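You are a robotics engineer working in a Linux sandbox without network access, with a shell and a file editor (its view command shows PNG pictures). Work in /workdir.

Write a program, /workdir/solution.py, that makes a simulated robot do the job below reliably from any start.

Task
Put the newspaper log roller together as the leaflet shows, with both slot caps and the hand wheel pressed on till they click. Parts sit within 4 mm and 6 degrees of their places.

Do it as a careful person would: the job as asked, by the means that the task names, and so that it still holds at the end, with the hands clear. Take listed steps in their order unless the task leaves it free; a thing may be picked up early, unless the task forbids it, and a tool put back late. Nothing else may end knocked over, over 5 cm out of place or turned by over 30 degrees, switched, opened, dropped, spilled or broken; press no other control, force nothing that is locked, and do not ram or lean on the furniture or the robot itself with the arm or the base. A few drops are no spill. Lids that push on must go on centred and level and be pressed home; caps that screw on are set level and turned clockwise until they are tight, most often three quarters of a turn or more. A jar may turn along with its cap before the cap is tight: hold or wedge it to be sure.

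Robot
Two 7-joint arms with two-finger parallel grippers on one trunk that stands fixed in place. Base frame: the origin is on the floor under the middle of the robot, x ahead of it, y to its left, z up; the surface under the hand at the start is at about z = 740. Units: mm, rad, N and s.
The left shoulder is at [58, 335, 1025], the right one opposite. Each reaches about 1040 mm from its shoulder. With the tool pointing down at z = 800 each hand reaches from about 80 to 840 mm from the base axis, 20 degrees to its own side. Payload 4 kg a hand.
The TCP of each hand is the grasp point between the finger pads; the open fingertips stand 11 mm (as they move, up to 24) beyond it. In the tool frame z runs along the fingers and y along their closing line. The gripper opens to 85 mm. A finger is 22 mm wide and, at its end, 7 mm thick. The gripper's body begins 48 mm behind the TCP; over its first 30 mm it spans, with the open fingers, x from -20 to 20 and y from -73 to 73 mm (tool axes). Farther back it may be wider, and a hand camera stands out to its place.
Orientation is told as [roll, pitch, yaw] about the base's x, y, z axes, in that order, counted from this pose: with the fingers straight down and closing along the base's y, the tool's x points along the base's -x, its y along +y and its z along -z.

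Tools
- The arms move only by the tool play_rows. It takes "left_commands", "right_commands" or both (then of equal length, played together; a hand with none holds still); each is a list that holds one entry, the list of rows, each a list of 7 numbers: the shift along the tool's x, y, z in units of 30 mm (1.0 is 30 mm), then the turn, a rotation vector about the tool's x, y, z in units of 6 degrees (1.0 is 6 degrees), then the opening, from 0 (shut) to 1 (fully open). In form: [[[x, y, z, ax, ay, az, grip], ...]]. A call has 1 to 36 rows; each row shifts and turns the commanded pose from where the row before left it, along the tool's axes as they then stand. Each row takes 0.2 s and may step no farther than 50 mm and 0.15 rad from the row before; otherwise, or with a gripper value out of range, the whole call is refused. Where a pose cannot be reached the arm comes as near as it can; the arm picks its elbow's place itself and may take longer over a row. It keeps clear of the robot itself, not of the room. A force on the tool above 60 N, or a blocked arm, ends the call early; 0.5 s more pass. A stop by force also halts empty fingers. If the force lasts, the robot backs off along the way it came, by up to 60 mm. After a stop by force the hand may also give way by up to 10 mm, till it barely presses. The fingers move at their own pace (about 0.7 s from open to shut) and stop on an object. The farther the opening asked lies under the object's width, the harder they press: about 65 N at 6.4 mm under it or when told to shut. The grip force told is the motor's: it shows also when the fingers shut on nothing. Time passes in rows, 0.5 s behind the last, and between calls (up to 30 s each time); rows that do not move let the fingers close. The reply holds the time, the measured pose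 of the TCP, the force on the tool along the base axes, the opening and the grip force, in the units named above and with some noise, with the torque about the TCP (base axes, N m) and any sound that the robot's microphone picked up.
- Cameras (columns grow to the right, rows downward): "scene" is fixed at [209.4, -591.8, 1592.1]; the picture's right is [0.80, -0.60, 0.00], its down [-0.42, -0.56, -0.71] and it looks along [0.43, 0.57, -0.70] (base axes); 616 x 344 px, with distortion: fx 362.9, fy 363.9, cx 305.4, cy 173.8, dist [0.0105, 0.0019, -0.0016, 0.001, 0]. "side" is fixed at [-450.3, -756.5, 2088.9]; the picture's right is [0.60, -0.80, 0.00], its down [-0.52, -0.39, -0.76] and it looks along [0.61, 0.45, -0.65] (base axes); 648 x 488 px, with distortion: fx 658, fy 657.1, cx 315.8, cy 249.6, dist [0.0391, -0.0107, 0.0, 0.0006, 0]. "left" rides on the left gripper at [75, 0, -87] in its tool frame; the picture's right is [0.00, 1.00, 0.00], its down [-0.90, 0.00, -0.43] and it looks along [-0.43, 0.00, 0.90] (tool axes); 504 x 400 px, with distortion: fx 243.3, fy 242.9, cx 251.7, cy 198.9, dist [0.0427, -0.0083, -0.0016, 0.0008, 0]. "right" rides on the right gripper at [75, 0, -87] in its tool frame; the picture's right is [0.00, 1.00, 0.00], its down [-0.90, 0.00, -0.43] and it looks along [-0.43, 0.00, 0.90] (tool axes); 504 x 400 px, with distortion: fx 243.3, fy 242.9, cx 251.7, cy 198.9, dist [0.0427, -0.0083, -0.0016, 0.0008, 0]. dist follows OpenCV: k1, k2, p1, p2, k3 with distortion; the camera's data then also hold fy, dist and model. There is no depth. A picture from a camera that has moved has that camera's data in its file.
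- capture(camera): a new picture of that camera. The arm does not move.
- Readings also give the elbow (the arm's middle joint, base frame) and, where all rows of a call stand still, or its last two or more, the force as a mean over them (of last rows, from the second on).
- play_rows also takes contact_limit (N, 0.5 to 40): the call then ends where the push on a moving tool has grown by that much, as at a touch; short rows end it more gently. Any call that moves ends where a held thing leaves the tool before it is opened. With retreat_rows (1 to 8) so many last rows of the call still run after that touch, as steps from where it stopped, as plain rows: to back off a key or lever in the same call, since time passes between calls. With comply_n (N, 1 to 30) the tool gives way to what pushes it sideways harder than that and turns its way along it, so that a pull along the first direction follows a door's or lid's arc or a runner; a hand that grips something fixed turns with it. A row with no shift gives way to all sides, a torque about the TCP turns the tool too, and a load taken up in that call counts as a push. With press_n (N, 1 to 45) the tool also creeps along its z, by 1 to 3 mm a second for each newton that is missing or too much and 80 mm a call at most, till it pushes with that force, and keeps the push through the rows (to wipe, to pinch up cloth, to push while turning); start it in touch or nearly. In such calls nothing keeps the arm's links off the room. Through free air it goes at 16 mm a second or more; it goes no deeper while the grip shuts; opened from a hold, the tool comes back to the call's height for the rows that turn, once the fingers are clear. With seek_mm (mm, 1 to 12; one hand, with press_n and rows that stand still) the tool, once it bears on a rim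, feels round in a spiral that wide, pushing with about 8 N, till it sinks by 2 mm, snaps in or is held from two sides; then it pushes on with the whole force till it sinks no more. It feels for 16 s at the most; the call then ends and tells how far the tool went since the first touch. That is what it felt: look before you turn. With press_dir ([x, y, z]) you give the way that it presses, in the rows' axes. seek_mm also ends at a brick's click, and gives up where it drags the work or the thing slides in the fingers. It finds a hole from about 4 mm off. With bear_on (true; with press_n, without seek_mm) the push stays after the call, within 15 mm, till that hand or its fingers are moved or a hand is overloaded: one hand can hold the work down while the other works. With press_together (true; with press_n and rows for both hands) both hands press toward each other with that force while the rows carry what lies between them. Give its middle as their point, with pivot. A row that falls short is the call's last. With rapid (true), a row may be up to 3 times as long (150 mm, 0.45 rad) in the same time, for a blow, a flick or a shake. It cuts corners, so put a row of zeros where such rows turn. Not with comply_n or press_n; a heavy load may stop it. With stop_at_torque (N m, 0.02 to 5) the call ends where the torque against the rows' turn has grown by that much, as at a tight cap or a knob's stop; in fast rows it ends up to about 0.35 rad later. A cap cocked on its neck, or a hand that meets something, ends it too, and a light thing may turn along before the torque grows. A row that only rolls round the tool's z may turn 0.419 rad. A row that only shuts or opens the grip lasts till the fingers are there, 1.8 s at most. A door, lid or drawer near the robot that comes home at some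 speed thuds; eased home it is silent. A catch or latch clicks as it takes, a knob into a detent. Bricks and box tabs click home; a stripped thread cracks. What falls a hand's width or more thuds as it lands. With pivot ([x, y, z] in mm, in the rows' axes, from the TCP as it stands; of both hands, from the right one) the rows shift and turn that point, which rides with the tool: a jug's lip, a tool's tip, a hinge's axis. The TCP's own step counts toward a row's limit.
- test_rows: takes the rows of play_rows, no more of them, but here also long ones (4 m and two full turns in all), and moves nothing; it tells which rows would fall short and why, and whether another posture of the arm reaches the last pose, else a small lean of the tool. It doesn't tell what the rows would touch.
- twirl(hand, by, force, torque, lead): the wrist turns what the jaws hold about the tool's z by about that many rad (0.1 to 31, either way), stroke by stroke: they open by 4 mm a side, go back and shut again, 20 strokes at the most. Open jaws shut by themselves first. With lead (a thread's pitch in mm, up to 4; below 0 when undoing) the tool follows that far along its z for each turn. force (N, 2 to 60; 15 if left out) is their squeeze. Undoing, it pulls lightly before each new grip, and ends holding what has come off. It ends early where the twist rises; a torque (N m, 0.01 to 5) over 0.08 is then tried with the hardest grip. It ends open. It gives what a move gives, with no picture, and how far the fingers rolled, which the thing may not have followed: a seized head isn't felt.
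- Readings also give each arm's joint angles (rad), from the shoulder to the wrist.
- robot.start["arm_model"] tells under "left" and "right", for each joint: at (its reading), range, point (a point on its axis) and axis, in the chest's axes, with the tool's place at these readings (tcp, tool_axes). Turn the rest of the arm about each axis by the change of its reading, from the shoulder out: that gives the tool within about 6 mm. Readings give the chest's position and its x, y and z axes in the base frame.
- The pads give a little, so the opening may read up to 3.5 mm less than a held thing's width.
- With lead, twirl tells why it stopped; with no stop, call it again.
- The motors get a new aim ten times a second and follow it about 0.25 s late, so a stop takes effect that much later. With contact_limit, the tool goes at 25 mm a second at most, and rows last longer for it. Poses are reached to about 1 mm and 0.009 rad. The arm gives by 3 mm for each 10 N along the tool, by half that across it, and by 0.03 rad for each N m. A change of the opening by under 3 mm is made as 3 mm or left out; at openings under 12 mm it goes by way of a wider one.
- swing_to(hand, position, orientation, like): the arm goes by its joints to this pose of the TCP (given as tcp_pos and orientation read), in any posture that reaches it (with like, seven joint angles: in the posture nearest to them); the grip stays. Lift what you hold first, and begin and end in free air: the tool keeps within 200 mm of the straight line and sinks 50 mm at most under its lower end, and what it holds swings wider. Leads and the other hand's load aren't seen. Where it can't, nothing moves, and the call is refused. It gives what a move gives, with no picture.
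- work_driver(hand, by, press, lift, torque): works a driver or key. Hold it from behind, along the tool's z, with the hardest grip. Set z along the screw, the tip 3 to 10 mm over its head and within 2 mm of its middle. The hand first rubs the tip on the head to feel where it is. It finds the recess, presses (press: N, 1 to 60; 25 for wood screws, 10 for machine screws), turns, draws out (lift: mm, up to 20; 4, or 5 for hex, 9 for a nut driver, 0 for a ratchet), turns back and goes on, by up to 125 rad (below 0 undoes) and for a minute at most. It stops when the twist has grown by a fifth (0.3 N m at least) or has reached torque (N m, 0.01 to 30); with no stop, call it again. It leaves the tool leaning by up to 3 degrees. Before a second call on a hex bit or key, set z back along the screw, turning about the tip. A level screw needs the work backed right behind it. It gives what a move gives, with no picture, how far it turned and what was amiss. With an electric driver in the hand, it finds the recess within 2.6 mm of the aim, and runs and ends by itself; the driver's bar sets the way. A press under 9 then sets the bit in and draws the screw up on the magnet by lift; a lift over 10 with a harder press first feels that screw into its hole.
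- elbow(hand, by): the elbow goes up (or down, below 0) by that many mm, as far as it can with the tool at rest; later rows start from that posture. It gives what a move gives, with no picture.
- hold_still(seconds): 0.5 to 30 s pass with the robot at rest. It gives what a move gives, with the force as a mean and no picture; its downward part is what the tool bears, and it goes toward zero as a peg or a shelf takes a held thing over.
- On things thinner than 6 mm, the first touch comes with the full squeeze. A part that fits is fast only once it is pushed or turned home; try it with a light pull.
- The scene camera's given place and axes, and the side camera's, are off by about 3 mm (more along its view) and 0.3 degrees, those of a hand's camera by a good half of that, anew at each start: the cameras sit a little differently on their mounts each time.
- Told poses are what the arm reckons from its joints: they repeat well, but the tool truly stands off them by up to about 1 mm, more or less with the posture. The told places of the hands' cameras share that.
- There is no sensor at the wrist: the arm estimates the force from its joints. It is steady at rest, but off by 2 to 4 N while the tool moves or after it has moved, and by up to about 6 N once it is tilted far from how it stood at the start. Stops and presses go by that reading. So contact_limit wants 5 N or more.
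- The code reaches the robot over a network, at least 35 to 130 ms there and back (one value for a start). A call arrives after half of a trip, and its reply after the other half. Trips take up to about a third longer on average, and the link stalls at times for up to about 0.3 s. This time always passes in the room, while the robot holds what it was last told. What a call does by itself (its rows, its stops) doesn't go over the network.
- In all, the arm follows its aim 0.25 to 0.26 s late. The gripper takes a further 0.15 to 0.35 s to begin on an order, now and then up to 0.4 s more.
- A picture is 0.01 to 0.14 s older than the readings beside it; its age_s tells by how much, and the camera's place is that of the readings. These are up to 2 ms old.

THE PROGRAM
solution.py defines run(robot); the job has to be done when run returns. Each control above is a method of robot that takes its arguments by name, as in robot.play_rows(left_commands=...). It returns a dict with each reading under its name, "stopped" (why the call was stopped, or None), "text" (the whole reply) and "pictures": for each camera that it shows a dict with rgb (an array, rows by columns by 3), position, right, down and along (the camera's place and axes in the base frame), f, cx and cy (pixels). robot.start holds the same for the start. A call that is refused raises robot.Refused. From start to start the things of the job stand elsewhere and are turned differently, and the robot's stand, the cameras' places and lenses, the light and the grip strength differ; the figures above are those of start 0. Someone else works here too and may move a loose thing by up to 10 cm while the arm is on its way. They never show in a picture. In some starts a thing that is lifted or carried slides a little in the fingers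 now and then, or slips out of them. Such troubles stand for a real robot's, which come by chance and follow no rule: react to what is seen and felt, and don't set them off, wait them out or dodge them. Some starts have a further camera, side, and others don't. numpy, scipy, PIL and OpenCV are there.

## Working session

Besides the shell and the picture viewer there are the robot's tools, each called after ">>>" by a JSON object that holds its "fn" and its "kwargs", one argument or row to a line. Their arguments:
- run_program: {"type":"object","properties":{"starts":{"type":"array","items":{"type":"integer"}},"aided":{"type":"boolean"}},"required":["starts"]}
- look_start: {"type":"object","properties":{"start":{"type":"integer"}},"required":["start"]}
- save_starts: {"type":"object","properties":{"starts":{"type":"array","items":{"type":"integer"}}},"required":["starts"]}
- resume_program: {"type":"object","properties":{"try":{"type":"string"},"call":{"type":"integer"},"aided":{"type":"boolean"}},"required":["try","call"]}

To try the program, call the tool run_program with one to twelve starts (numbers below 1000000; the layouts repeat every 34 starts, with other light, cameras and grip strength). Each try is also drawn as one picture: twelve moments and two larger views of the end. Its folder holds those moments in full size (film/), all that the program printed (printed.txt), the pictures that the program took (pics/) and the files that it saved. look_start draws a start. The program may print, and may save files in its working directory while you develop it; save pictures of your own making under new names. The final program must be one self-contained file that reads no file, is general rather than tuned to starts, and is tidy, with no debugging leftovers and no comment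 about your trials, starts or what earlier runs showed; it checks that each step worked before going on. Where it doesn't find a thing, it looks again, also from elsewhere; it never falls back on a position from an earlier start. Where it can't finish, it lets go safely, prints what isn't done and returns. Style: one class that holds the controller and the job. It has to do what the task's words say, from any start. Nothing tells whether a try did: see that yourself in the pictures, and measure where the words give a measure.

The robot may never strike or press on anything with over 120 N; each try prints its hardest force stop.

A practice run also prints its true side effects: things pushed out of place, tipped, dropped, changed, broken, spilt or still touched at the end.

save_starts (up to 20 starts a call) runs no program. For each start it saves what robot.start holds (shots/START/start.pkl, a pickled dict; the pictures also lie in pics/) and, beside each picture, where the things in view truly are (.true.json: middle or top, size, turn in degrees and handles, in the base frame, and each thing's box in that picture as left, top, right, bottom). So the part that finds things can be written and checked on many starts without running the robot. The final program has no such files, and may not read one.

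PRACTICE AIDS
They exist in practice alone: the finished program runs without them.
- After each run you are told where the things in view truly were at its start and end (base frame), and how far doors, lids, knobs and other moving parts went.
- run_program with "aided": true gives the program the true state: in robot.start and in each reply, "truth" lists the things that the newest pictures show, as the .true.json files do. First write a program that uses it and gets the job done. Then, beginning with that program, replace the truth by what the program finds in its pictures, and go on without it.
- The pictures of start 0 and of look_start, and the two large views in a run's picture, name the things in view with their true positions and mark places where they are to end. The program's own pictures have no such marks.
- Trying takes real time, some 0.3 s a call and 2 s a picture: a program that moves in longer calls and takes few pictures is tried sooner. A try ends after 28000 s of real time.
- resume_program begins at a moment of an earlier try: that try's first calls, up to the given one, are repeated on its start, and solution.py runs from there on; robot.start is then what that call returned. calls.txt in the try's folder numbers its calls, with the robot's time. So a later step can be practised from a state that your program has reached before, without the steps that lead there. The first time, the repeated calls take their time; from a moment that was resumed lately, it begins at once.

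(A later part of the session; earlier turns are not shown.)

```bash
cd /workdir && cat src/a_geo.py src/b_parts.py
```

```text
"""Puts the newspaper log roller together as its leaflet shows.

Every thing is a few convex solids. The hand cameras find it by its colour and
outline and measure it by its edges. A grasp is chosen that suits both the
place where a part lies and the place where it belongs; over that place the
part is measured again in the fingers, and then it is lowered by feel.
Units are mm, rad and N; a pose is a 4 x 4 matrix in the robot's base frame.
"""
from contextlib import suppress
from functools import lru_cache
from itertools import cycle, product
from types import SimpleNamespace as Data

import cv2
import numpy as np
from numpy.linalg import inv, norm
from scipy.spatial import ConvexHull
from scipy.spatial.transform import Rotation

TABLE = 740.0
TABLE_AREA = ((250, 1000), (-720, 720))
UP = np.array([0.0, 0.0, 1.0])
HANDS = ('left', 'right')


# Poses and solids

def pose(shift=(0, 0, 0), turn=(0, 0, 0)):
    """The pose with this origin and this rotation vector."""
    T = np.eye(4)
    T[:3, :3] = cv2.Rodrigues(np.array(turn, float))[0]
    T[:3, 3] = shift
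    return T


def turned(axis, degrees):
    return pose(turn=np.eye(3)[axis] * np.radians(degrees))


def shifted(T, shift):
    return pose(shift) @ T


def carry(T, points):
    return np.asarray(points, float) @ T[:3, :3].T + T[:3, 3]


def turn_of(T):
    return Rotation.from_matrix(T[:3, :3]).as_rotvec()


def apart(A, B):
    """The distance and the angle in degrees between two poses."""
    return norm(A[:3, 3] - B[:3, 3]), np.degrees(norm(turn_of(inv(A) @ B)))


def box(xs, ys, zs):
    return np.array(list(product(xs, ys, zs)), float)


def rod(axis, centre, radius, ends, sides=24):
    angles = np.arange(sides) * 2 * np.pi / sides
    radius /= np.sqrt(np.cos(np.pi / sides))
    ring = centre + radius * np.c_[np.cos(angles), np.sin(angles)]
    return np.vstack([np.insert(ring, axis, end, axis=1) for end in ends])


def rim(outer, inner, zs, y=0):
    """Four walls round a rectangle, given by its outer and inner half sizes."""
    return ([box((-outer[0], outer[0]), (y + s * inner[1], y + s * outer[1]), zs) for s in (1, -1)]
            + [box((s * inner[0], s * outer[0]), (y - inner[1], y + inner[1]), zs) for s in (1, -1)])


def faces(solid):
    planes = ConvexHull(solid).equations
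    return planes[np.unique(planes.round(5), axis=0, return_index=True)[1]]


def edge_samples(solid, step):
    """Rows of: a point on an edge, the edge's direction, both faces' normals, a weight."""
    hull = ConvexHull(solid)
    rows = []
    for face, neighbours in enumerate(hull.neighbors):
        for k, other in enumerate(neighbours):
            first, second = hull.equations[face, :3], hull.equations[other, :3]
            if other > face and first @ second < 0.99999:
                a, b = solid[np.delete(hull.simplices[face], k)]
                length = norm(b - a)
                count = max(1, int(length / step))
                rows += [[*(a + (i + 0.5) / count * (b - a)), *((b - a) / length), *first, *second,
                          min(1, length / step)] for i in range(count)]
    return np.array(rows)


def shape(body, trim=(), holes=(), step=3.0):
    """A model from the solids that have the thing's colour, its other solids and its holes."""
    solids = [*body, *trim]
    planes = [faces(solid) for solid in solids]
    rows = [edge_samples(hole, step) for hole in holes]
    for solid, own in zip(solids, planes):
        edges = edge_samples(solid, step)
        for other in planes:
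            if other is not own:
                edges = edges[(edges[:, :3] @ other[:, :3].T + other[:, 3]).max(1) > 0.01]
        rows.append(edges)
    rows = np.vstack(rows)
    corners = np.vstack(body)
    low, high = corners.min(0), corners.max(0)
    inside = np.random.default_rng(0).uniform(low, high, (6000, 3))
    inside = inside[gap(stack(planes[:len(body)]), inside) < -0.5][:150]
    return Data(body=body, solids=solids, planes=planes, walls=stack(planes), core=inside,
                points=rows[:, :3], along=rows[:, 3:6], normals=(rows[:, 6:9], rows[:, 9:12]),
                weight=rows[:, 12], smooth=(rows[:, 6:9] * rows[:, 9:12]).sum(1) > 0.85,
                extent=high - low, centre=(low + high) / 2, radius=norm(np.vstack(solids) - (low + high) / 2, axis=1).max())


def stack(planes):
    """The face planes of several convex solids, made ready for gap() and hidden()."""
    return Data(planes=np.vstack(planes), starts=np.cumsum([0] + [len(p) for p in planes[:-1]]))


def walls_of(things):
    """The faces of these things, in the base frame."""
    return stack([planes @ back for thing in things for back in [inv(thing.T)] for planes in thing.shape.planes])


def gap(walls, points):
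    """How far each point is at least from the solids; below zero inside one."""
    heights = points @ walls.planes[:, :3].T + walls.planes[:, 3]
    return np.maximum.reduceat(heights, walls.starts, axis=1).min(1)


def hidden(walls, points, eye, grow):
    """Which points the solids, grown by so much, hide from the eye."""
    near = points @ walls.planes[:, :3].T + walls.planes[:, 3] - grow
    far = walls.planes[:, :3] @ eye + walls.planes[:, 3] - grow
    crossing = near / np.where(near == far, 1, near - far)
    enters = np.where(near > 0, np.where(far > 0, 2, crossing), 0)
    leaves = np.where((near <= 0) & (far > 0), crossing, 1)
    return (np.maximum.reduceat(enters, walls.starts, axis=1)
            < np.minimum.reduceat(leaves, walls.starts, axis=1)).any(1)


# The things of the job, each in the axes that it has on the finished machine:
# x away from the robot, y along the shafts to the left, z up.

def cheek_solids():
    def prong(*levels):
        return np.vstack([box((s * inner, s * outer), (-6, 6), (z,)) for inner, outer, z in levels])
    solids = [box((-6.3, 6.3), (-6, 6), (-60, -4))]
    for s in (1, -1):
        solids += [prong((6.3, 35, -60), (6.3, 35, -4), (6.3, 19.7, 25)),
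                   prong((6.3, 19.7, 25), (6.3, 19.7, 57), (7.7, 19.7, 60))]
    return solids


def base_shape():
    trim = rim((32, 95), (29, 92), (18, 23))
    for s in (1, -1):
        trim += rim((39.3, 10.3), (35.5, 6.5), (18, 38), s * 112)
        trim += [rod(2, (-60, s * 70), 8, (18, 62)), rod(2, (-60, s * 70), 4, (62, 78))]
        trim += [rod(2, (x, s * 138), 7, (18, 19), 16) for x in (-72.5, 57.5)]
    return shape([box((-85, 70), (-150, 150), (0, 18))], trim, step=4)


def leaflet_shape():
    """The leaflet's stand, known by the two large pictures at the foot of its sheet."""
    sheet = pose((-96.5, 0, 0)) @ turned(1, -63)
    pictures = ([(16, -32), (16, -163), (86, -163), (86, -32)],
                [(48, 151), (16, 79), (39, 51), (71, 69), (95, 125)])
    body = [carry(sheet, [(*corner, z) for corner in outline for z in (0, -1.5)]) for outline in pictures]
    stand = np.vstack([box((-95.5, 96.5), (-210, 210), (0,)), box((39,), (-210, 210), (264,))])
    return shape(body, [stand], step=8)


def lie(height, turn=np.eye(4), rest=None):
    """A way to lie: the height of the thing's middle, its attitude, and the rest under it."""
    rest = rest and Data(name='rest', colour='wood', shape=shape(rest, step=20))
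    return Data(T=pose((0, 0, height)) @ turn, rest=rest)


def grip(axis, width, points, bites, squeeze=85):
    """A way to hold: the closing axis, where the pads meet it, and how far the tips go past, the best first."""
    return Data(axis=axis, width=width, points=points, bites=bites, shut=max(width - squeeze, 0))


def along_y(offsets, z=0):
    return [(0, y, z) for y in sorted({*offsets, *np.negative(offsets)})]


def trough_shape():
    def outline(x, y, z):
        return np.vstack([box((-x, x), (2.5 - y, y - 2.5), (z,)), box((2.5 - x, x - 2.5), (-y, y), (z,))])
    return shape([np.vstack([outline(26.8, 89.8, -14), outline(27.35, 90.3, 14)])], holes=[box((-25, 25), (-88, 88), (-14, 14.1))])


def barrel(radius):
    return np.vstack([rod(1, (0, 0), radius, (-103.5, 103.5)), rod(1, (0, 0), radius - 1.5, (-105, 105))])


def shaft_rest(top):
    return [box((-26, 26), (-80, 80), (0, 8))] + [box((-21, 21), (s * 66, s * 80), (8, top)) for s in (1, -1)]


SAME = np.eye(4)
HALF_TURN = [SAME, turned(2, 180)]
ROUND = [turned(1, 15 * k) for k in range(24)]
ON_SIDE, ON_FACE, ON_BACK, UPSIDE_DOWN = turned(1, 90), turned(0, -90), turned(0, 90), turned(1, 180)

BASE = Data(name='base', colour='wood', shape=base_shape(), lies=[lie(0)], twins=[SAME])
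LEAFLET = Data(name='leaflet', colour='print', shape=leaflet_shape(), lies=[lie(0)], twins=[SAME])
TROUGH = Data(
    name='water trough', colour='blue', twins=HALF_TURN, shape=trough_shape(), lies=[lie(14)],
    grips=[grip(0, 55, along_y((0, 12, 35, 70), 5), (10, 5, 0, -2.5), squeeze=5)])
CHEEK = Data(
    name='side cheek', colour='green', twins=HALF_TURN, shape=shape(cheek_solids(), step=2),
    lies=[lie(68, rest=[box((-45, 45), (-22, 22), (0, 8)), box((-42, 42), (-13, 13), (8, 26))]),
          lie(60), lie(6, ON_BACK), lie(35, ON_SIDE)],
    grips=[grip(1, 12, [(0, 0, 45)], (14, 7)), grip(0, 70, [(0, 0, -16), (0, 0, -45)], (8, 3, 0, -3)),
           grip(0, 40, [(0, 0, 40)], (8, 3, 0, -3))])
SPINDLE = Data(
    name='winding spindle', colour='steel', twins=ROUND,
    shape=shape([barrel(11), rod(1, (0, 0), 6, (105, 121)), rod(1, (0, 0), 6, (-148.5, -105))],
                [rod(1, (0, 0), 9, (-134.7, -131.4))]),
    lies=[lie(19, rest=shaft_rest(19)), lie(11)],
    grips=[grip(0, 22, along_y((0, 10, 20, 50, 90)), (8.5, 6, 3))])
ROLLER = Data(
    name='pressure roller', colour='dark', twins=[a @ b for a in HALF_TURN for b in ROUND],
    shape=shape([barrel(16)], [rod(1, (0, 0), 6, (s * 105, s * 121.8)) for s in (1, -1)]),
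    lies=[lie(24, rest=shaft_rest(24)), lie(16)],
    grips=[grip(0, 32, along_y((0, 10, 20, 50, 90)), (12, 8, 4))])
CAP = Data(
    name='slot cap', colour='dark', twins=HALF_TURN, shape=shape([box((-23.2, 23.2), (-9.3, 9.3), (-7.9, 7.9))], step=2),
    lies=[lie(8), lie(9.5, ON_BACK), lie(8, UPSIDE_DOWN), lie(23.5, ON_SIDE)],
    grips=[grip(1, 19, [(0, 0, 0)], (5.5, 2, -1, -4)), grip(0, 47, [(0, 0, 0)], (5.5, 2, -1, -4))])
BOARD = Data(
    name='feed board', colour='wood', twins=[a @ b for a in HALF_TURN for b in (SAME, UPSIDE_DOWN)],
    shape=shape([box((-18, 18), (-95, 95), (-6, 6))], holes=[rod(2, (0, s * 70), 4.3, (-6.1, 6.1)) for s in (1, -1)]),
    lies=[lie(6), lie(18, ON_SIDE)],
    grips=[grip(0, 36, along_y((0, 12, 30, 80)), (4.3, 1))])
WHEEL = Data(
    name='hand wheel', colour='yellow', twins=ROUND,
    shape=shape([rod(1, (0, 0), 26, (-16, 1), 32), rod(1, (0, 0), 12, (1, 16))], holes=[rod(1, (0, 0), 7.5, (8, 16.1))]),
    lies=[lie(32, rest=[box((-35, 35), (-42, 28), (0, 8)), box((-25, 25), (-24, 8), (8, 18))]),
          lie(16, ON_BACK), lie(16, ON_FACE), lie(26)],
    grips=[grip(0, 52, [(0, -7.5, 0)], (11, 6, 2, -1))])


COLLAR = np.array([(x, y, 0) for x in (-7, 0, 7) for y in range(-137, -128)], float)


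def goal_for(kind, T, depth=0, way=-UP, click=0, let_go=0, lie=None):
    """Where a part is to go, the depth and way it goes in, and how far short of it the fingers open.

    For a part that is pressed on, click is how far the fingers may go past its place.
    A goal with a lie is a stopover on the table.
    """
    return Data(kind=kind, T=T, depth=depth, way=np.array(way, float), click=click, let_go=let_go, lie=lie)


STEPS = [goal_for(TROUGH, pose((0, 0, 32)), 5),
         goal_for(CHEEK, pose((0, -112, 78)), 20),
         goal_for(CHEEK, pose((0, 112, 78)), 20),
         goal_for(SPINDLE, pose((0, 0, 80)), 69),
         goal_for(ROLLER, pose((0, 0, 107)), 47),
         goal_for(CAP, pose((0, -112, 136)), 10, click=5),
         goal_for(CAP, pose((0, 112, 136)), 10, click=5),
         goal_for(BOARD, pose((-60, 0, 69)), 15, let_go=9),
         goal_for(WHEEL, pose((0, -151, 80)), 14, way=(0, 1, 0), click=10)]


def thing_at(kind, T, way=None, score=1):
    """A thing of this kind in this pose, and the way it lies on the table if it does."""
    return Data(kind=kind, shape=kind.shape, T=T, way=way, score=score)


def rests_of(things):
    """The holders and rests that these things lie on."""
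    return [thing_at(thing.way.rest, thing.T @ inv(thing.way.T)) for thing in things if thing.way and thing.way.rest]


# The gripper, in the tool's axes

CAMERA = np.array([75.0, 0.0, -87.0])


def tip_reach(opening):
    """How far the fingertips stand beyond the TCP."""
    return 11 + 53.9 * (np.sqrt(1 - ((opening / 2 - 5.1) / 57) ** 2) - 0.755)


@lru_cache(None)
def gripper_shape(opening):
    """What the gripper hides from its own camera."""
    tip, half = tip_reach(opening), opening / 2
    solids = [np.vstack([box((-20, 20), (-20, 20), (-53,)), box((-38, 38), (-34, 34), (-70, -160))])]
    for s in (1, -1):
        def slab(x, ys, zs):
            return box((-x, x), s * np.array(ys), zs)
        solids += [slab(11, (half, half + 6.5), (tip - 37.5, tip)),
                   np.vstack([slab(7, (half + 6, half + 11), (tip - 7,)), slab(13, (half + 2, half + 13), (tip - 40, tip - 50))]),
                   np.vstack([slab(13, (half + 2, half + 13), (tip - 50,)), slab(20, (5, 22), (-80,))]),
                   np.vstack([slab(13, (half + 10, half + 27), (tip - 45,)), slab(13, (half + 31.5,), (tip - 50,)),
                              slab(13, (25, 60 + opening / 7), (-62 - opening / 5, -90))])]
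    return Data(solids=solids, planes=[faces(solid) for solid in solids])


@lru_cache(None)
def hand_points(opening):
    """Points all over the gripper, its camera and the wrist, to keep them clear of things."""
    housing = [box((-59, 105), (-20, 20), (-78, -118)), box((0, 75), (-47, 47), (-135, -160)),
               rod(2, (0, 0), 52, (-160, -360), 8)]
    return np.vstack([*(solids := gripper_shape(opening).solids + housing),
                      *(edge_samples(solid, 7 + 13 * (np.ptp(solid) > 200))[:, :3] for solid in solids)])


def pad_shape(opening):
    """The outline of the two finger pads, by which a hand camera is calibrated."""
    tip, sides = tip_reach(opening), np.array([0.1, 7.2]) + opening / 2
    pads = shape([np.vstack([box((-11, 11), s * sides, (tip - 37.5, tip - 3.5)), box((-7.5, 7.5), s * sides, (tip,))])
                  for s in (1, -1)], step=1.5)
    pads.smooth[:] = True
    pads.weight *= pads.points[:, 2] > tip - 36
    return pads
```

```bash
cd /workdir && cat src/c_vision.py src/d_reach.py
```

```text
# Seeing

FAINT, LIKELY, SURE = 0.18, 0.3, 0.45
FLIPS = [SAME] + [turned(axis, 180) for axis in range(3)]


def colours_of(image):
    """The picture scaled to the table's white, and a mask for each colour of the things."""
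    logs = np.log(image + 5)
    tint = logs[..., :2] - logs[..., 1:]
    light = image.mean(2)
    plain = (light > 0.7 * np.percentile(light, 90)) & (np.abs(tint[..., 0] - np.median(tint[light > np.percentile(light, 85)][:, 0])) < 0.05)
    image = image / np.median(image[plain], axis=0)
    logs = np.log(image + 0.02)
    red, yellow, light = logs[..., 0] - logs[..., 1], logs[..., 1] - logs[..., 2], image.mean(2)
    grey = (np.abs(red) < 0.09) & (np.abs(yellow) < 0.16)
    around = cv2.medianBlur(np.clip(150 * light, 0, 255).astype(np.uint8), 61) / 150
    return image * 200, dict(
        blue=(yellow < -0.14) & (red < -0.06),
        green=(red < -0.09) & (yellow > 0.08),
        yellow=(yellow > 0.68) & (red > 0.05),
        wood=(red > 0.09) & (yellow > 0.2) & (yellow < 0.7),
        dark=(light < 0.5) & (np.abs(red) < 0.13) & (np.abs(yellow) < 0.2),
        brass=(red > 0.06) & (yellow > 0.2),
        steel=grey & (light > 0.3),
        shine=grey & (light > 0.3) & (np.abs(light - np.maximum(around, 0.8)) > 0.12),
        print=light < 0.6,
        white=grey & (light > 0.8))


def view_of(picture, hand, tool, opening, mount):
    """A hand camera's picture with all that is needed to measure in it."""
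    T = np.eye(4)
    T[:3] = np.column_stack([picture[key] for key in ('right', 'down', 'along', 'position')])
    T[:3, :3] = Rotation.from_matrix(T[:3, :3]).as_matrix()
    image, colours = colours_of(cv2.GaussianBlur(picture['rgb'].astype(np.float32), (0, 0), 0.7))
    nearness = {name: cv2.dilate(np.float32(0.3 + 0.7 * mask), np.ones((5, 5))) for name, mask in colours.items()}
    return Data(T=T @ mount, image=image, colours=colours, nearness=nearness, size=np.array(image.shape[1::-1]),
                focus=np.array([picture['f'], picture.get('fy', picture['f'])]),
                centre=np.array([picture['cx'], picture['cy']]), lens=picture.get('dist', np.zeros(5)),
                hand=hand, opening=opening, gripper=Data(shape=gripper_shape(round(opening)), T=tool))


def project(view, points):
    local = (points - view.T[:3, 3]) @ view.T[:3, :3]
    x, y = np.clip(local[:, :2] / np.maximum(local[:, 2:], 1e-3), -1.6, 1.6).T
    k1, k2, p1, p2, k3 = view.lens
    r2 = x * x + y * y
    scale = 1 + r2 * (k1 + r2 * (k2 + r2 * k3))
    return np.c_[x * scale + 2 * p1 * x * y + p2 * (r2 + 2 * x * x),
                 y * scale + 2 * p2 * x * y + p1 * (r2 + 2 * y * y)] * view.focus + view.centre


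def sample(image, pixels):
    return cv2.remap(image, pixels.astype(np.float32), None, cv2.INTER_LINEAR, borderMode=cv2.BORDER_REPLICATE)


def rays(view, pixels):
    bent = (np.asarray(pixels) - view.centre) / view.focus
    local = np.c_[bent / (1 + view.lens[0] * (bent * bent).sum(1, keepdims=True)), np.ones(len(bent))]
    return local @ view.T[:3, :3].T / norm(local, axis=1, keepdims=True)


def on_level(view, pixel, z):
    """Where the ray of this pixel meets the level z."""
    ray = rays(view, [pixel])[0]
    return view.T[:3, 3] + ray * (z - view.T[2, 3]) / min(ray[2], -0.05)


def in_sight(view, points, others):
    """The indices of the points that lie in the picture, with none of these things before them."""
    pixels = project(view, points)
    index = np.flatnonzero(((pixels > 3) & (pixels < view.size - 4)).all(1))
    if not len(index):
        return index
    eye, middle = view.T[:3, 3], points[index].mean(0)
    spread, way = norm(points[index] - middle, axis=1).max(), middle - eye
    near = [view.gripper] if view.gripper else []
    for thing in others:
        offset = carry(thing.T, thing.shape.centre) - eye
        if norm(offset - way * np.clip(offset @ way / (way @ way), 0, 1)) < spread + thing.shape.radius:
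            near.append(thing)
    return index[~hidden(walls_of(near), points[index], eye, 0.8)] if near else index


def edges_in_sight(view, thing, others, outline_only=False):
    """The edge samples that the camera should see: points, directions and weights."""
    model = thing.shape
    eye = carry(inv(thing.T), view.T[:3, 3])
    first, second = (((eye - model.points) * normal).sum(1) > 0 for normal in model.normals)
    index = np.flatnonzero(np.where(model.smooth | outline_only, first ^ second, first | second))
    index = index[in_sight(view, carry(thing.T, model.points[index]), [t for t in others if t is not thing])]
    index = index[~hidden(model.walls, model.points[index], eye, -0.02)]
    return carry(thing.T, model.points[index]), model.along[index] @ thing.T[:3, :3].T, model.weight[index]


def across_edges(view, colour, points, along, reach):
    """The picture on a line across each edge sample, and how likely each step of it is an edge of this colour."""
    pixels = project(view, points)
    tangent = project(view, points + 0.2 * along) - pixels
    tangent /= norm(tangent, axis=1, keepdims=True) + 1e-9
    normal = tangent[:, ::-1] * [1, -1]
    steps = np.arange(-reach - 1, reach + 1.01, 0.5)
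    line = pixels[:, None] + steps[:, None] * normal[:, None]
    profile = sum(sample(view.image, line + side * tangent[:, None]) for side in (-1.2, 0, 1.2)) / 3
    slope = norm(profile[:, 2:] - profile[:, :-2], axis=2)
    peaks = (slope[:, 1:-1] >= slope[:, :-2]) & (slope[:, 1:-1] > slope[:, 2:])
    return Data(pixels=pixels, normal=normal, steps=steps[2:-2], profile=profile, slope=slope,
                likely=peaks * sample(view.nearness[colour], line[:, 2:-2]))


def find_edges(view, colour, points, along, reach):
    """For each edge sample: its pixel and normal, the offset to the nearest clear edge, and its strength."""
    line, rows = across_edges(view, colour, points, along, reach), np.arange(len(points))
    merit = line.likely * np.minimum(line.slope[:, 1:-1], 25) * np.exp(-0.5 * (line.steps / (0.6 * reach)) ** 2)
    best = merit.argmax(1)
    before, top, after = (line.slope[rows, best + k] for k in range(3))
    offset = line.steps[best] + 0.25 * (before - after) / np.minimum(before - 2 * top + after, -1e-6)
    # Blur shifts an edge toward its darker side.
    ends = [line.profile[rows, np.clip(best + k, 0, len(line.steps) + 3)].mean(1) + 1 for k in (-2, 6)]
    offset += 0.3 * np.log(ends[1] / ends[0])
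    return line.pixels, line.normal, offset * (merit.max(1) > 0), np.minimum(top, 12.5) * line.likely[rows, best]


def freedom(members, frame, mm, degrees):
    """Lets these things or views move together, by about so much along and round a frame's axes.

    Without a frame each moves in its own axes.
    """
    return Data(members=[(m, SAME if frame is None else inv(m.T) @ frame) for m in members], moved=np.zeros(6),
                sigma=np.r_[np.broadcast_to(mm, 3), np.radians(np.broadcast_to(degrees, 3))] + 1e-6)


def lying(thing, mm=20, degrees=15):
    """The freedom of a thing that lies on the table, or else anyhow."""
    if not thing.way:
        return freedom([thing], None, np.minimum(mm, 10), min(degrees, 8))
    upright = np.abs(thing.way.T[2, :3]).round()
    return freedom([thing], None, mm * (1 - upright), degrees * upright)


def leverage(view, thing, points, normal, free):
    """By how many pixels each edge sample moves along its normal with each of this freedom's six motions."""
    pixels, rows = project(view, points), np.zeros((len(points), 6))
    slope = np.column_stack([((project(view, points + step) - pixels) * normal).sum(1) / 0.01 for step in 0.01 * np.eye(3)])
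    for member, local in free.members:
        if member is thing or member is view:
            frame = member.T @ local
            effect = np.c_[slope @ frame[:3, :3], np.cross(points - frame[:3, 3], slope) @ frame[:3, :3]]
            rows += effect if member is thing else -effect
    return rows


def displace(free, change):
    free.moved += change
    for member, local in free.members:
        member.T = member.T @ local @ pose(change[:3], change[3:]) @ inv(local)


def fit(pairs, freedoms, others, doubt):
    """Moves things and views, off by up to doubt mm, till each pair of a view and a thing agrees in its edges."""
    sigma = np.concatenate([f.sigma for f in freedoms])
    for span in np.geomspace(doubt, 0.7, 3 + int(2 * np.log(doubt))):
        matrix, vector = np.diag(1 / sigma ** 2), -np.concatenate([f.moved for f in freedoms]) / sigma ** 2
        for view, thing in pairs:
            points, along, weight = edges_in_sight(view, thing, others)
            if len(points) < 3:
                continue
            reach = max(1.5, span * view.focus[0] / norm(points.mean(0) - view.T[:3, 3]))
            _, normal, offset, strength = find_edges(view, thing.kind.colour, points, along, reach)
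            weight = weight * np.clip((strength - 2.5) / 10, 0, 1) / (1 + (offset / (0.3 * reach)) ** 2) ** 2
            rows = np.hstack([leverage(view, thing, points, normal, free) for free in freedoms])
            matrix += rows.T @ (rows * weight[:, None])
            vector += rows.T @ (weight * offset)
        for free, change in zip(freedoms, np.linalg.solve(matrix, vector).reshape(-1, 6)):
            displace(free, change)


def locate(pairs, free, others):
    """Fits things whose edges may be mistaken for their neighbours, starting from the best of thousands of moves."""
    lines = []
    for view, thing in pairs:
        points, along, weight = edges_in_sight(view, thing, others)
        if len(points) >= 3:
            line = across_edges(view, thing.kind.colour, points, along, 30)
            clear = weight[:, None] * line.likely * np.clip((line.slope[:, 1:-1] - 2.5) / 10, 0, 1)
            clear = np.max([np.roll(clear, k, axis=1) * (1 - abs(k) / 4) for k in range(-3, 4)], axis=0)
            lines.append((clear, 2 * leverage(view, thing, points, line.normal, free) * free.sigma))

    def ranked(moves):
        merit = -(moves ** 2).sum(1)
        for clear, lever in lines:
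            columns = np.clip(np.rint(moves @ lever.T + clear.shape[1] // 2), 0, clear.shape[1] - 1).astype(int)
            merit += clear[np.arange(len(clear)), columns].sum(1)
        return moves[np.argsort(-merit)]

    rng = np.random.default_rng(0)
    moves = rng.normal(0, 1.2, (1500, 6))
    for _ in range(6):
        moves = np.repeat(ranked(moves)[:15], 30, axis=0)
        moves += rng.normal(0, 1.5, moves.shape) * rng.random((len(moves), 1)) * (rng.random(moves.shape) < 0.3)
    displace(free, ranked(moves)[0] * free.sigma)
    fit(pairs, [free], others, 1.2)


def coloured(view, colour, points, others):
    """For those of the points that are in sight: whether the picture has this colour there."""
    columns, rows = project(view, points[in_sight(view, points, others)]).round().astype(int).T
    return view.colours[colour][rows, columns]


def evidence(thing, views, others):
    """How much of the thing these views show, and the shares of its colour and outline found there."""
    others = [t for t in others if t is not thing]
    colour, collar, outline, found = [], [], np.zeros(3), np.zeros(3)
    for view in views:
        shown = coloured(view, thing.kind.colour, carry(thing.T, thing.shape.core), others)
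        if len(shown) < 5:
            continue
        colour += list(shown)
        if thing.kind is SPINDLE and len(shown := coloured(view, 'brass', carry(thing.T, COLLAR), others)):
            collar.append(shown.any())
        points, along, weight = edges_in_sight(view, thing, others, outline_only=True)
        if len(points):
            slack = max(1, 0.7 * view.focus[0] / norm(points.mean(0) - view.T[:3, 3]))
            _, _, offset, strength = find_edges(view, thing.kind.colour, points, along, 2.5 * slack)
            direction = np.abs(along @ thing.T[:3, :3]).argmax(1)
            outline += np.bincount(direction, weight, 3)
            found += np.bincount(direction, weight * np.clip((strength - 2.5) / 4, 0, 1)
                                 * np.clip(2 - np.abs(offset) / slack, 0, 1), 3)
    share = sum(colour) / max(len(colour), 1) * (0.5 + 0.5 * np.mean(collar) if collar else 1)
    edges = (found / np.sqrt(outline + 1)).sum() / max((outline / np.sqrt(outline + 1)).sum(), 1)
    return Data(seen=len(colour) / len(thing.shape.core), colour=share, edges=edges, score=share * edges)


def silhouette(view, solids, T, origin=(0, 0), size=None):
    canvas = np.zeros(tuple(view.size if size is None else size)[::-1], np.uint8)
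    for solid in solids:
        corners = ((project(view, carry(T, solid)) - origin) * 16).astype(np.int32)
        cv2.fillConvexPoly(canvas, cv2.convexHull(corners), 1, cv2.LINE_8, 4)
    return canvas


def patches_of(view, kind):
    """Where the table shows the colour by which this kind of thing stands out."""
    mask = view.colours['shine' if kind is SPINDLE else kind.colour]
    white = cv2.findNonZero(cv2.erode(view.colours['white'].astype(np.uint8), np.ones((7, 7))))
    if white is None:
        return mask
    return mask & (cv2.fillConvexPoly(np.zeros(mask.shape, np.uint8), cv2.convexHull(white), 1) > 0)


def colour_map(view, kind, others):
    """+1 where the picture has this kind's colour, -1 where not, and 0 where a known thing is."""
    known = silhouette(view, view.gripper.shape.solids, view.gripper.T)
    for thing in others:
        known |= silhouette(view, thing.shape.solids, thing.T)
    return (2 * patches_of(view, kind).astype(np.float32) - 1) * (cv2.dilate(known, np.ones((5, 5))) == 0)


def template(view, model, T):
    """Weights that add up to 1 on a colour map that shows the model alone, and their top left pixel."""
    pixels = project(view, carry(T, np.vstack(model.body)))
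    origin = np.floor(pixels.min(0)).astype(int) - 5
    inside = silhouette(view, model.body, T, origin, np.ceil(pixels.max(0)).astype(int) + 6 - origin)
    border = cv2.dilate(inside, np.ones((9, 9), np.uint8)) - inside
    return (0.65 * inside / max(inside.sum(), 1) - 0.35 * border / max(border.sum(), 1)).astype(np.float32), origin


def guesses(kind, lies, view, others):
    """Rough poses in which a thing of this kind, in one of these lies, would explain a patch of its colour."""
    signs = colour_map(view, kind, others)
    patches = cv2.morphologyEx((signs > 0).astype(np.uint8), cv2.MORPH_OPEN, np.ones((3, 3)))
    _, _, stats, middles = cv2.connectedComponentsWithStats(cv2.dilate(patches, np.ones((3, 3))))
    margin = 400
    signs = np.pad(signs, margin)
    step = np.clip(30 * np.median(kind.shape.extent) / kind.shape.extent.max(), 4, 12)
    both_ways = any(apart(twin, HALF_TURN[1])[1] < 1 for twin in kind.twins)
    result = []
    for (left, top, width, height, area), middle in zip(stats[1:], middles[1:]):
        for way in lies:
            spot = on_level(view, middle, TABLE + carry(way.T, kind.shape.centre)[2])
            if not all(low < c < high for c, (low, high) in zip(spot, TABLE_AREA)):
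< truncated lines 285-439 >
...t."""
    def shades(view, points):
        return sample(view.image, project(view, carry(T, points))[None]).mean(2)

    middle = box(np.linspace(-15, 15, 16), np.linspace(-5, 5, 7), (-8,))
    facing = [view for view in views for way in [view.T[:3, 3] - carry(T, (0, 0, -8))]
              if way @ T[:3, 2] < -0.12 * norm(way) and len(in_sight(view, carry(T, middle), [])) > 80]
    skin = min(np.median(shades(view, CAP.shape.core)) for view in views)
    return min((np.percentile(shades(view, middle), 10) / skin for view in facing), default=0.63)


def settled(kind, T):
    """A thing of this kind that lies on the bare table, as near to this pose as it can."""
    way, twin = max(product([way for way in kind.lies if not way.rest], kind.twins),
                    key=lambda pair: (pair[0].T @ pair[1])[2, :3] @ T[2, :3])
    heading = turn_of(T @ inv(way.T @ twin))[2]
    return thing_at(kind, pose((*T[:2, 3], TABLE), UP * heading) @ way.T, way)


def at_rest(part, views, others):
    """The part as one that lies on the bare table if it nearly does, for its height is hard to see."""
    flat = settled(part.kind, part.T)
    if part.way or not np.less(mismatch(part.kind, flat.T, part.T), (7, 9)).all():
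        return part
    return flat if best_of([flat], views, others).score > 0.7 * part.score else part


def right_way_up(part, views, others):
    """Settles where the open side of a cap or of the trough is, which their outlines do not tell."""
    if part.kind is TROUGH and part.T[2, 2] < 0:
        return thing_at(TROUGH, part.T @ UPSIDE_DOWN, part.way)
    if part.kind is not CAP:
        return part
    rolled = [part.T @ turned(0, angle) for angle in range(0, 360, 90)]
    caps = [best_of([settled(CAP, T) if part.way else thing_at(CAP, T)], views, others) for T in rolled]
    return min(caps, key=lambda cap: underside_shade(cap.T, views))


def overlap(view, thing, others):
    """The share of the thing's outline that has its colour just inside and another just outside."""
    points, along, weight = edges_in_sight(view, thing, others, outline_only=True)
    if not len(points):
        return 0
    pixels, normal, _, _ = find_edges(view, thing.kind.colour, points, along, 1.5)
    body = silhouette(view, thing.shape.body, thing.T)
    sides = [tuple(np.clip(pixels + side * normal, 0, view.size - 1).round().astype(int).T[::-1]) for side in (2, -2)]
    change = [np.subtract(*(mask[side].astype(int) for side in sides)) for mask in (body, view.colours[thing.kind.colour])]
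    direction = np.abs(along @ thing.T[:3, :3]).argmax(1)
    found, outline = (np.bincount(direction, weight * share, 3) for share in (change[0] * change[1], np.abs(change[0])))
    return (found / np.sqrt(outline + 1)).sum() / max((outline / np.sqrt(outline + 1)).sum(), 1)


def in_fingers(view, held, others):
    """Where a held part is: it may have slid down between the pads, and be turned there if the grasp is in doubt."""
    tool, options = view.gripper.T, []
    for gripped, slide, turn in product(held.gripped, range(0, 25, 6), (0, -8, 8, -16, 16) if held.doubtful else [0]):
        part = thing_at(held.kind, shifted(tool @ turned(1, turn) @ gripped, -UP * slide))
        play = ((3, 0.3, 3), (0.3, 2.5, 0.3)) if held.doubtful else ((1.5, 0.3, 1.5), 0.3)
        locate([(view, part)], freedom([part], tool, *play), others)
        part.score = evidence(part, [view], others).score
        options.append((part.score + overlap(view, part, others) - 0.015 * apart(part.T, tool @ gripped)[0], part))
    return max(options, key=lambda option: option[0])[1]


def as_seen(view, machine, others):
    """The things of the machine, moved together to where this view shows them."""
    machine = [Data(**vars(thing)) for thing in machine]
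    together = freedom(machine, machine[0].T, (1.3, 1.3, 0.7), (0.05, 0.05, 0.2))
    locate([(view, thing) for thing in machine], together, machine + others)
    return machine


def calibrate(views, base):
    """Corrects these views for how each hand's camera sits on its mount, and returns the corrections."""
    pairs, freedoms, first = [], [lying(base)], {}
    for hand in HANDS:
        own = [view for view in views if view.hand == hand]
        bare = [Data(**{**vars(view), 'gripper': None}) for view in own]
        pads = [(copy, thing_at(Data(colour='white', shape=pad_shape(view.opening)), view.gripper.T))
                for view, copy in zip(own, bare)]
        both = pads + [(view, base) for view in own]
        first[hand] = inv(bare[0].T), bare[0]
        shift, tilt = freedom(own + bare, None, (2.5, 2.5, 3.5), 0), freedom(own + bare, None, 0.7, 0.25)
        locate(pads, shift, [])
        locate(both, tilt, [])
        pairs += both
        freedoms += [shift, tilt] + [freedom([view], None, 0.4, 0.03) for view in own]
    fit(pairs, freedoms, [], 4)
    return {hand: back @ view.T for hand, (back, view) in first.items()}


# Reaching and holding

DOWN = np.diag([-1.0, 1.0, -1.0, 1.0])
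UPPER_ARM, FOREARM, WRIST = 420.7, 314.4, 309.5
OPEN = 85
SKEWS = np.array([0, 4, -4, 8, -8, 12, -12, 16, -16])
SKEW_TURNS = [np.array([turned(axis, skew) for skew in SKEWS]) for axis in (0, 1)]


def hand_pose(x, y, z, yaw, lean_x=0, lean_y=0):
    """The tool's pose: fingers down, turned by yaw, then leaned about the base's x and y."""
    return pose((x, y, z), (lean_x, lean_y, 0)) @ pose(turn=(0, 0, yaw)) @ DOWN


def arm_state(shoulder, tools):
    """For tool poses: the way from shoulder to wrist, the yaw that suits the wrist best, and the twist from it."""
    arm = tools[..., :3, 3] - WRIST * tools[..., :3, 2] - shoulder
    easy = np.arctan2(arm[..., 1], arm[..., 0]) + np.pi
    yaw = np.arctan2(-tools[..., 1, 0] - tools[..., 0, 1], tools[..., 1, 1] - tools[..., 0, 0])
    return arm, easy, (yaw - easy + np.pi) % (2 * np.pi) - np.pi


def stance(shoulder, T):
    """The arguments of hand_pose() for this pose, with the yaw that the wrist can reach."""
    _, easy, twist = arm_state(shoulder, T)
    lean = np.cross(T[:3, 2], UP)
    lean *= np.arctan2(norm(lean), -T[2, 2]) / (norm(lean) + 1e-12)
    return np.r_[T[:3, 3], easy + twist, lean[:2]]


def corner(a, b, opposite):
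    """The angle between two sides of a triangle."""
    return np.arccos(np.clip((a * a + b * b - opposite * opposite) / (2 * a * b), -1, 1))


def strain(shoulder, tools, most_twist=2.6):
    """How awkward these tool poses are for the arm; infinite where it cannot take them in its usual posture."""
    arm, _, twist = arm_state(shoulder, tools)
    stretch, level = norm(arm, axis=-1), norm(arm[..., :2], axis=-1)
    rise = np.arctan2(arm[..., 2], level)
    upper, fore = rise + corner(UPPER_ARM, stretch, FOREARM), rise - corner(FOREARM, stretch, UPPER_ARM)
    outward = (arm[..., :2] * tools[..., :2, 2]).sum(-1) / level
    onward = np.cos(fore) * outward + np.sin(fore) * tools[..., 2, 2]
    inward = np.sin(fore) * outward - np.cos(fore) * tools[..., 2, 2]
    lean = np.arccos(np.clip(-tools[..., 2, 2], -1, 1))
    possible = ((stretch > 290) & (stretch < 726) & (upper < 1.42) & (inward > 0.15) & (onward > -0.39)
                & (lean < 1.15) & (np.abs(twist) < most_twist))
    return np.where(possible, (lean / 0.45) ** 2 + (twist / 2.2) ** 4 + np.maximum(stretch - 690, 0) / 50, np.inf)


def reaches(shoulder, T):
    return np.isfinite(strain(shoulder, T, np.pi))


def within_reach(shoulder, T):
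    """This pose, leaned outward or inward as far as the arm needs it; unchanged if no lean helps."""
    axis = np.cross(T[:3, 3] - shoulder, UP)
    leans = np.outer(sorted(0.04 * np.arange(-15, 28), key=abs), axis / norm(axis))
    leaned = np.tile(T, (len(leans), 1, 1))
    leaned[:, :3, :3] = Rotation.from_rotvec(leans).as_matrix() @ T[:3, :3]
    return leaned[reaches(shoulder, leaned).argmax()]


def path(shoulder, poses, step, turn=0.14):
    """The poses, at most so far apart, on the way from the first of these through all others."""
    stances = [stance(shoulder, T) for T in poses]
    for a, b in zip(stances, stances[1:]):
        count = int(max(norm((b - a)[:3]) / step, (abs(b[3] - a[3]) + norm((b - a)[4:])) / turn)) + 1
        yield from (hand_pose(*(a + (b - a) * k / count)) for k in range(1, count + 1))


def clearance(points, tools, things):
    """How near these points of the hand come to the things and the table, in any of these tool poses."""
    least = np.inf
    for tool in tools:
        placed = carry(tool, points)
        least = min(least, placed[:, 2].min() - TABLE)
        for thing in things:
            local = carry(inv(thing.T), placed)
            near = norm(local - thing.shape.centre, axis=1) < thing.shape.radius + 30
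            if near.any():
                least = min(least, gap(thing.shape.walls, local[near]).min())
    return least


def route_for(shoulder, start, target, load, things):
    """That way to the target, straight or from one of its sides, on which the load passes the fewest tall things."""
    hazards = [(walls_of([thing]), corners[:, 2].min(), corners[:, 2].max() - TABLE)
               for thing in things for corners in [carry(thing.T, np.vstack(thing.shape.solids))]]

    def risk(route):
        shadows = np.vstack([carry(T, load) for T in route]) * (1, 1, 0)
        near = [(2 + top / 15) * np.clip(1 - gap(walls, shadows + UP * (foot + 4)).reshape(len(route), -1).min(1) / 50, 0, 1)
                for walls, foot, top in hazards]
        off_limits = [not reaches(shoulder, within_reach(shoulder, T)) for T in route[::3]]
        return len(route) + np.max(near, axis=0).sum() + 30 * sum(off_limits)

    sides = [shifted(target, carry(turned(2, yaw), (distance, 0, 0))) for yaw, distance in product(range(0, 360, 45), (110, 190))]
    detours = [[], *([side] for side in sides), *([shifted(start, (side - start)[:3, 3]), side] for side in sides)]
    return min(([start, *path(shoulder, [start, *detour, target], 25)] for detour in detours), key=risk)


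def grasps(kind, hold):
    """The tool's poses in a part's axes for this way to hold it, square and askew, each with a cost.

    A grasp is watched if the hand's camera sees the part's end.
    """
    across, outline = np.eye(3)[hold.axis], np.vstack(kind.shape.body[:1] if kind is SPINDLE else kind.shape.body)
    poses, costs, watched = [], [], []
    for point, (rank, bite), side, angle in product(hold.points, enumerate(hold.bites), (1, -1), range(0, 360, 6)):
        z = turned(hold.axis, angle)[:3, :3] @ -UP
        T = pose(z * (bite - tip_reach(hold.width)))
        T[:3, :3] = np.column_stack([np.cross(side * across, z), side * across, z])
        poses.append(shifted(SKEW_TURNS[1 - hold.axis] @ T, point))
        costs.append(rank + abs(point[1]) / 30 + (hold is not kind.grips[0]))
        corners = carry(inv(poses[-1][0]), outline) - CAMERA
        watched.append((corners[:, 0] < 0.16 * corners[:, 2]).all())
    return Data(hold=hold, T=np.array(poses), cost=np.array(costs), watched=np.array(watched))


def effort(shoulder, width, tools, shift):
    """The strain of gripping in these poses and of moving on by the shift; infinite where the table is in the way."""
    result = np.maximum(strain(shoulder, tools), strain(shoulder, shifted(tools, shift)))
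    points = hand_points(width)
    possible = tools[np.isfinite(result)]
    lowest = (possible[:, 2, :3] @ points[ConvexHull(points).vertices].T).min(1) + possible[:, 2, 3]
    result[np.isfinite(result)] += np.where(lowest > TABLE + 1.5, 0, np.inf)
    return result


def plans(shoulders, ways, part, goal):
    """The grasps with which an arm reaches both the part and its goal, each with its easiest poses at both ends.

    A part on the bare table may be taken with the pads a little askew; it mostly rights itself between them.
    """
    twins = np.array(part.kind.twins)
    count = len(SKEWS) if part.way and not part.way.rest else 1
    for way, hand in product(ways, HANDS):
        ends = effort(shoulders[hand], way.hold.width, goal.T @ twins @ way.T[:, :1], -goal.way * (goal.depth + 7))
        usable = np.flatnonzero(np.isfinite(ends.min(1)) & (way.watched | bool(goal.lie)))
        takes = (twins[:, None] @ way.T[usable, None, :count]).reshape(len(usable), len(twins) * count, 4, 4)
        starts = effort(shoulders[hand], way.hold.width, part.T @ takes, UP * 25) + np.tile((SKEWS[:count] / 5) ** 2, len(twins))
        for k, take, start in zip(usable, takes, starts):
            if np.isfinite(least := way.cost[k] + start.min() + ends[k].min() + apart(part.T, goal.T)[0] / 100):
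                yield Data(hand=hand, shoulder=shoulders[hand], part=part, goal=goal, hold=way.hold, grasp=way.T[k, 0], cost=least,
                           takes=[(start[i] - start.min(), take[i], way.T[k, i % count]) for i in np.argsort(start)[:4]],
                           twins=[(ends[k, i] - ends[k].min(), twins[i]) for i in np.argsort(ends[k])[:4]])


def completed(plan, things, openings):
    """Gives the plan its easiest poses in which the hand touches nothing else; None if there are none.

    For each pose that was tried on the part, openings keeps how wide the fingers can be there.
    """
    width, goal = plan.hold.width, plan.goal
    others = [thing for thing in things if thing is not plan.part]
    rise = [UP * height for height in (0, 12, 30, 60)]

    def free(opening, tool, shifts, obstacles, margin):
        return all(clearance(hand_points(opening), [shifted(tool, shift)], obstacles) > margin for shift in shifts)

    def widest(tool):
        if tool.tobytes() not in openings:
            sizes = np.minimum(width + np.array([26, 18, 12]), OPEN).tolist() * free(width, tool, rise[:1], others, 1.5)
            openings[tool.tobytes()] = next((size for size in sizes if free(size, tool, rise, things, 2)), None)
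        return openings[tool.tobytes()]

    def arrives(twin, grasp):
        tool = shifted(goal.T @ twin @ grasp, UP * goal.let_go)
        return reaches(plan.shoulder, tool) and free(width + 5, tool, rise + [-goal.way * (goal.depth + 7)], others, 1.5)

    for first, plan.take, askew in plan.takes:
        if first < np.inf and (opening := widest(plan.part.T @ plan.take)):
            options = [plan.grasp] + [askew] * (not np.allclose(askew, plan.grasp))
            for second, plan.twin in plan.twins:
                if second < np.inf and all(arrives(plan.twin, grasp) for grasp in options):
                    plan.opening, plan.gripped, plan.cost = opening, list(inv(options)), plan.cost + first + second
                    return plan
            break
    return None


def easiest(options, things, openings):
    """The completed plan of the least cost among these, or None."""
    best = None
    for plan in sorted(options, key=lambda option: option.cost)[:2000]:
        if best and plan.cost >= best.cost:
            break
        if completed(plan, things, openings) and (best is None or plan.cost < best.cost):
            best = plan
    return best
```

```bash
cd /workdir && sed -n 280,445p src/c_vision.py
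```

```text
    result = []
    for (left, top, width, height, area), middle in zip(stats[1:], middles[1:]):
        for way in lies:
            spot = on_level(view, middle, TABLE + carry(way.T, kind.shape.centre)[2])
            if not all(low < c < high for c, (low, high) in zip(spot, TABLE_AREA)):
                continue
            for yaw in np.arange(0, 180 if both_ways and abs(way.T[2, 2]) > 0.5 else 360, step):
                T = turned(2, yaw) @ way.T
                T[:3, 3] = spot - T[:3, :3] @ kind.shape.centre
                weights, origin = template(view, kind.shape, T)
                if area < 0.15 * (weights > 0).sum() or max(weights.shape) > margin:
                    break
                slack = np.minimum(np.abs([width, height] - np.array(weights.shape[::-1])) // 2 + 12, 100)
                x, y = np.maximum(origin - slack + margin, 0)
                window = signs[y:y + weights.shape[0] + 2 * slack[1], x:x + weights.shape[1] + 2 * slack[0]]
                _, score, _, at = cv2.minMaxLoc(cv2.matchTemplate(window, weights, cv2.TM_CCORR))
                if score > 0.3:
                    pixel = project(view, spot[None])[0] + np.add(at, (x, y)) - margin - origin
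                    T[:3, 3] += on_level(view, pixel, spot[2]) - spot
                    result.append(thing_at(kind, T, way, score))
    return result


def mismatch(kind, A, B):
    """The distance and the least angle between two poses of a thing, counting its look-alike attitudes."""
    relative = A[:3, :3].T @ B[:3, :3]
    best = max(np.trace(relative @ twin[:3, :3]) for twin in kind.twins)
    return norm(A[:3, 3] - B[:3, 3]), np.degrees(np.arccos(np.clip((best - 1) / 2, -1, 1)))


def in_place(part, T):
    return np.less(mismatch(part.kind, part.T, T), (3.3, 5)).all()


def best_of(rough, views, others, tries=12):
    """Fits the most likely of these rough poses and returns the one with the best evidence, or None."""
    tried, best = [], None
    for guess in sorted(rough, key=lambda g: -g.score):
        kind = guess.kind
        if any(way is guess.way and np.less(mismatch(kind, T, guess.T), (7, 10)).all() for way, T in tried):
            continue
        tried.append((guess.way, guess.T))
        fit([(view, guess) for view in views], [lying(guess)], others + rests_of([guess]), 10)
        proof = evidence(guess, views, others + rests_of([guess]))
        guess.score = proof.score * proof.seen / (proof.seen + 0.2) * (1 if guess.way is kind.lies[0] else 0.85)
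        if best is None or guess.score > best.score:
            best = guess
        if len(tried) == tries or best.score > 0.78:
            break
    return best


def seen_again(part, views, others):
    """The part as these views show it, if it lies about where it did; else None."""
    slides = (0, 16, -16) if part.kind in (SPINDLE, ROLLER) else [0]
    seen = best_of([thing_at(part.kind, part.T @ pose((0, y, 0)), part.way) for y in slides], views, others)
    locate([(view, seen) for view in views], lying(seen, 1 + seen.shape.extent / 40, 0.7), others + rests_of([seen]))
    seen.score = evidence(seen, views, others + rests_of([seen])).score
    return seen if seen.score > SURE else None


def better(*things):
    return max(filter(None, things), key=lambda thing: thing.score, default=None)


def find(kind, views, others, hints=(), lies=None):
    """A thing of this kind that these views show on the table besides the known ones, or None."""
    lies = lies or [way for way in kind.lies if apart(way.T, SAME)[1] < 1]
    best = best_of(hints, views, others)
    if best is None or best.score < 0.7:
        rough = sorted((g for view in views for g in guesses(kind, lies, view, others)), key=lambda g: -g.score)[:150]
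        for guess in rough:
            core = carry(guess.T, kind.shape.core[:40])
            shown = np.concatenate([coloured(view, kind.colour, core, others) for view in views])
            guess.score *= (shown.sum() / (len(shown) + 1)) ** 2 * (1 if guess.way is kind.lies[0] else 0.8)
        best = better(best, best_of(rough, views, others))
    return best if best is not None and best.score > LIKELY else None


def clues(view, kind, others):
    """Where the picture has this kind's colour unexplained, and up to what height a thing may be hidden at each pixel."""
    alike = silhouette(view, view.gripper.shape.solids, view.gripper.T)
    cover = np.zeros(alike.shape, np.float32)
    for thing in others:
        same = thing.kind.colour == kind.colour or {thing.kind.colour, kind.colour} <= {'dark', 'steel', 'print'}
        for solid in thing.shape.solids:
            mask = silhouette(view, [solid], thing.T)
            cover = np.maximum(cover, mask * np.float32(carry(thing.T, solid)[:, 2].max()))
            if same or all(solid is not part for part in thing.shape.body):
                alike |= mask
    known = (cover > 0).astype(np.uint8)
    unsure = (cv2.dilate(alike, np.ones((5, 5))) > 0) | (cv2.dilate(known, np.ones((5, 5))) > known)
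    fresh = cv2.morphologyEx((patches_of(view, kind) & ~unsure).astype(np.uint8), cv2.MORPH_OPEN, np.ones((2, 2))) > 0
    cover[unsure | view.colours[kind.colour] & (kind is not SPINDLE)] = np.inf
    return Data(view=view, fresh=fresh, cover=cover)


def votes(clue, points):
    """+1 for the points that lie before a fresh patch, -1 for those that cannot be part of the thing, else 0."""
    pixels = project(clue.view, points)
    inside = ((pixels > 0) & (pixels < clue.view.size - 1)).all(1)
    columns, rows = (pixels * inside[:, None]).round().astype(int).T
    return inside * np.where(clue.fresh[rows, columns], 1.0, -1.0 * (points[:, 2] > clue.cover[rows, columns]))


def evolve(kind, marks, spot, others, rng):
    """Breeds poses near this spot, in any attitude, till they fill the fresh patches and nothing else."""
    model, eyes, ways = kind.shape, [], []
    for clue in marks:
        way = rays(clue.view, np.argwhere(clue.fresh)[:, ::-1])
        way = rng.permutation(way[norm(np.cross(way, spot - clue.view.T[:3, 3]), axis=1) < model.radius + 10])[:40]
        eyes, ways = eyes + [clue.view.T[:3, 3]] * len(way), ways + list(way)
    if not ways:
        return []
    eyes, ways, core = np.array(eyes), np.array(ways), model.core[:40] - model.centre
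    near = [t for t in others if gap(walls_of([t]), spot[None])[0] < model.radius + 10]

    def merit(places, turns):
        R = turns.as_matrix()
        points = (places[:, None] + core @ R.transpose(0, 2, 1)).reshape(-1, 3)
        filled = sum(votes(clue, points) for clue in marks) / len(marks)
        if near:
            filled -= 2 * (gap(walls_of(near), points) < -1)
        start, way = (eyes - places[:, None]) @ R, ways @ R + 1e-9
        crossings = np.array([(side * model.extent - start) / way for side in (-0.5, 0.5)])
        covered = (crossings.min(0).max(2) < crossings.max(0).min(2)).mean(1)
        sunk = np.maximum(TABLE - points[:, 2], 0)
        return (filled - sunk / 2).reshape(len(places), -1).mean(1) + covered

    count = 1500
    places = spot + rng.normal(0, 0.2 * model.radius, (count, 3))
    turns = (Rotation.from_rotvec(rng.normal(0, 0.25, (count, 3))) * Rotation.from_rotvec(UP * rng.uniform(0, 7, (count, 1)))
             * Rotation.from_matrix([kind.lies[k].T[:3, :3] for k in rng.integers(len(kind.lies), size=count)]))
    for spread in np.geomspace(0.25, 0.015, 14):
        parents = np.repeat(np.argsort(-merit(places, turns))[:25], 12)
        noise = rng.normal(0, spread, (2, len(parents), 3)) * (np.arange(len(parents)) % 12 > 0)[:, None]
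        places, turns = places[parents] + 0.5 * model.radius * noise[0], Rotation.from_rotvec(noise[1]) * turns[parents]
    T = pose(places[0], turns[0].as_rotvec())
    return [thing_at(kind, T @ flip @ pose(-model.centre)) for flip in FLIPS]


def hunt(kind, views, others):
    """The thing of this kind that best explains the fresh patches of its colour, however it lies; or None."""
    marks = [clues(view, kind, others) for view in views]
    grid = box(*(np.arange(low, high, 8) for low, high in TABLE_AREA), TABLE + np.arange(6, 150, 12))
    tally = sum(votes(clue, grid) for clue in marks)
    best, rng = None, np.random.default_rng(0)
    for _ in range(3):
        if tally.max() < 2 or best and best.score > 0.6:
            break
        around = norm(grid - grid[tally.argmax()], axis=1) < 2 * kind.shape.radius
        spot = grid[around & (tally >= 0.7 * tally.max())].mean(0)
        tally[around] = 0
        shown = [clue for clue in marks if len(in_sight(clue.view, spot[None], []))]
        best = better(best, best_of(evolve(kind, shown, spot, others, rng), [clue.view for clue in shown], others))
    return best if best is not None and best.score > LIKELY else None


def underside_shade(T, views):
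    """How bright the middle of the underside of a cap in this pose is, against its skin; middling if out of sight."""
    def shades(view, points):
        return sample(view.image, project(view, carry(T, points))[None]).mean(2)

    middle = box(np.linspace(-15, 15, 16), np.linspace(-5, 5, 7), (-8,))
    facing = [view for view in views for way in [view.T[:3, 3] - carry(T, (0, 0, -8))]
              if way @ T[:3, 2] < -0.12 * norm(way) and len(in_sight(view, carry(T, middle), [])) > 80]
```

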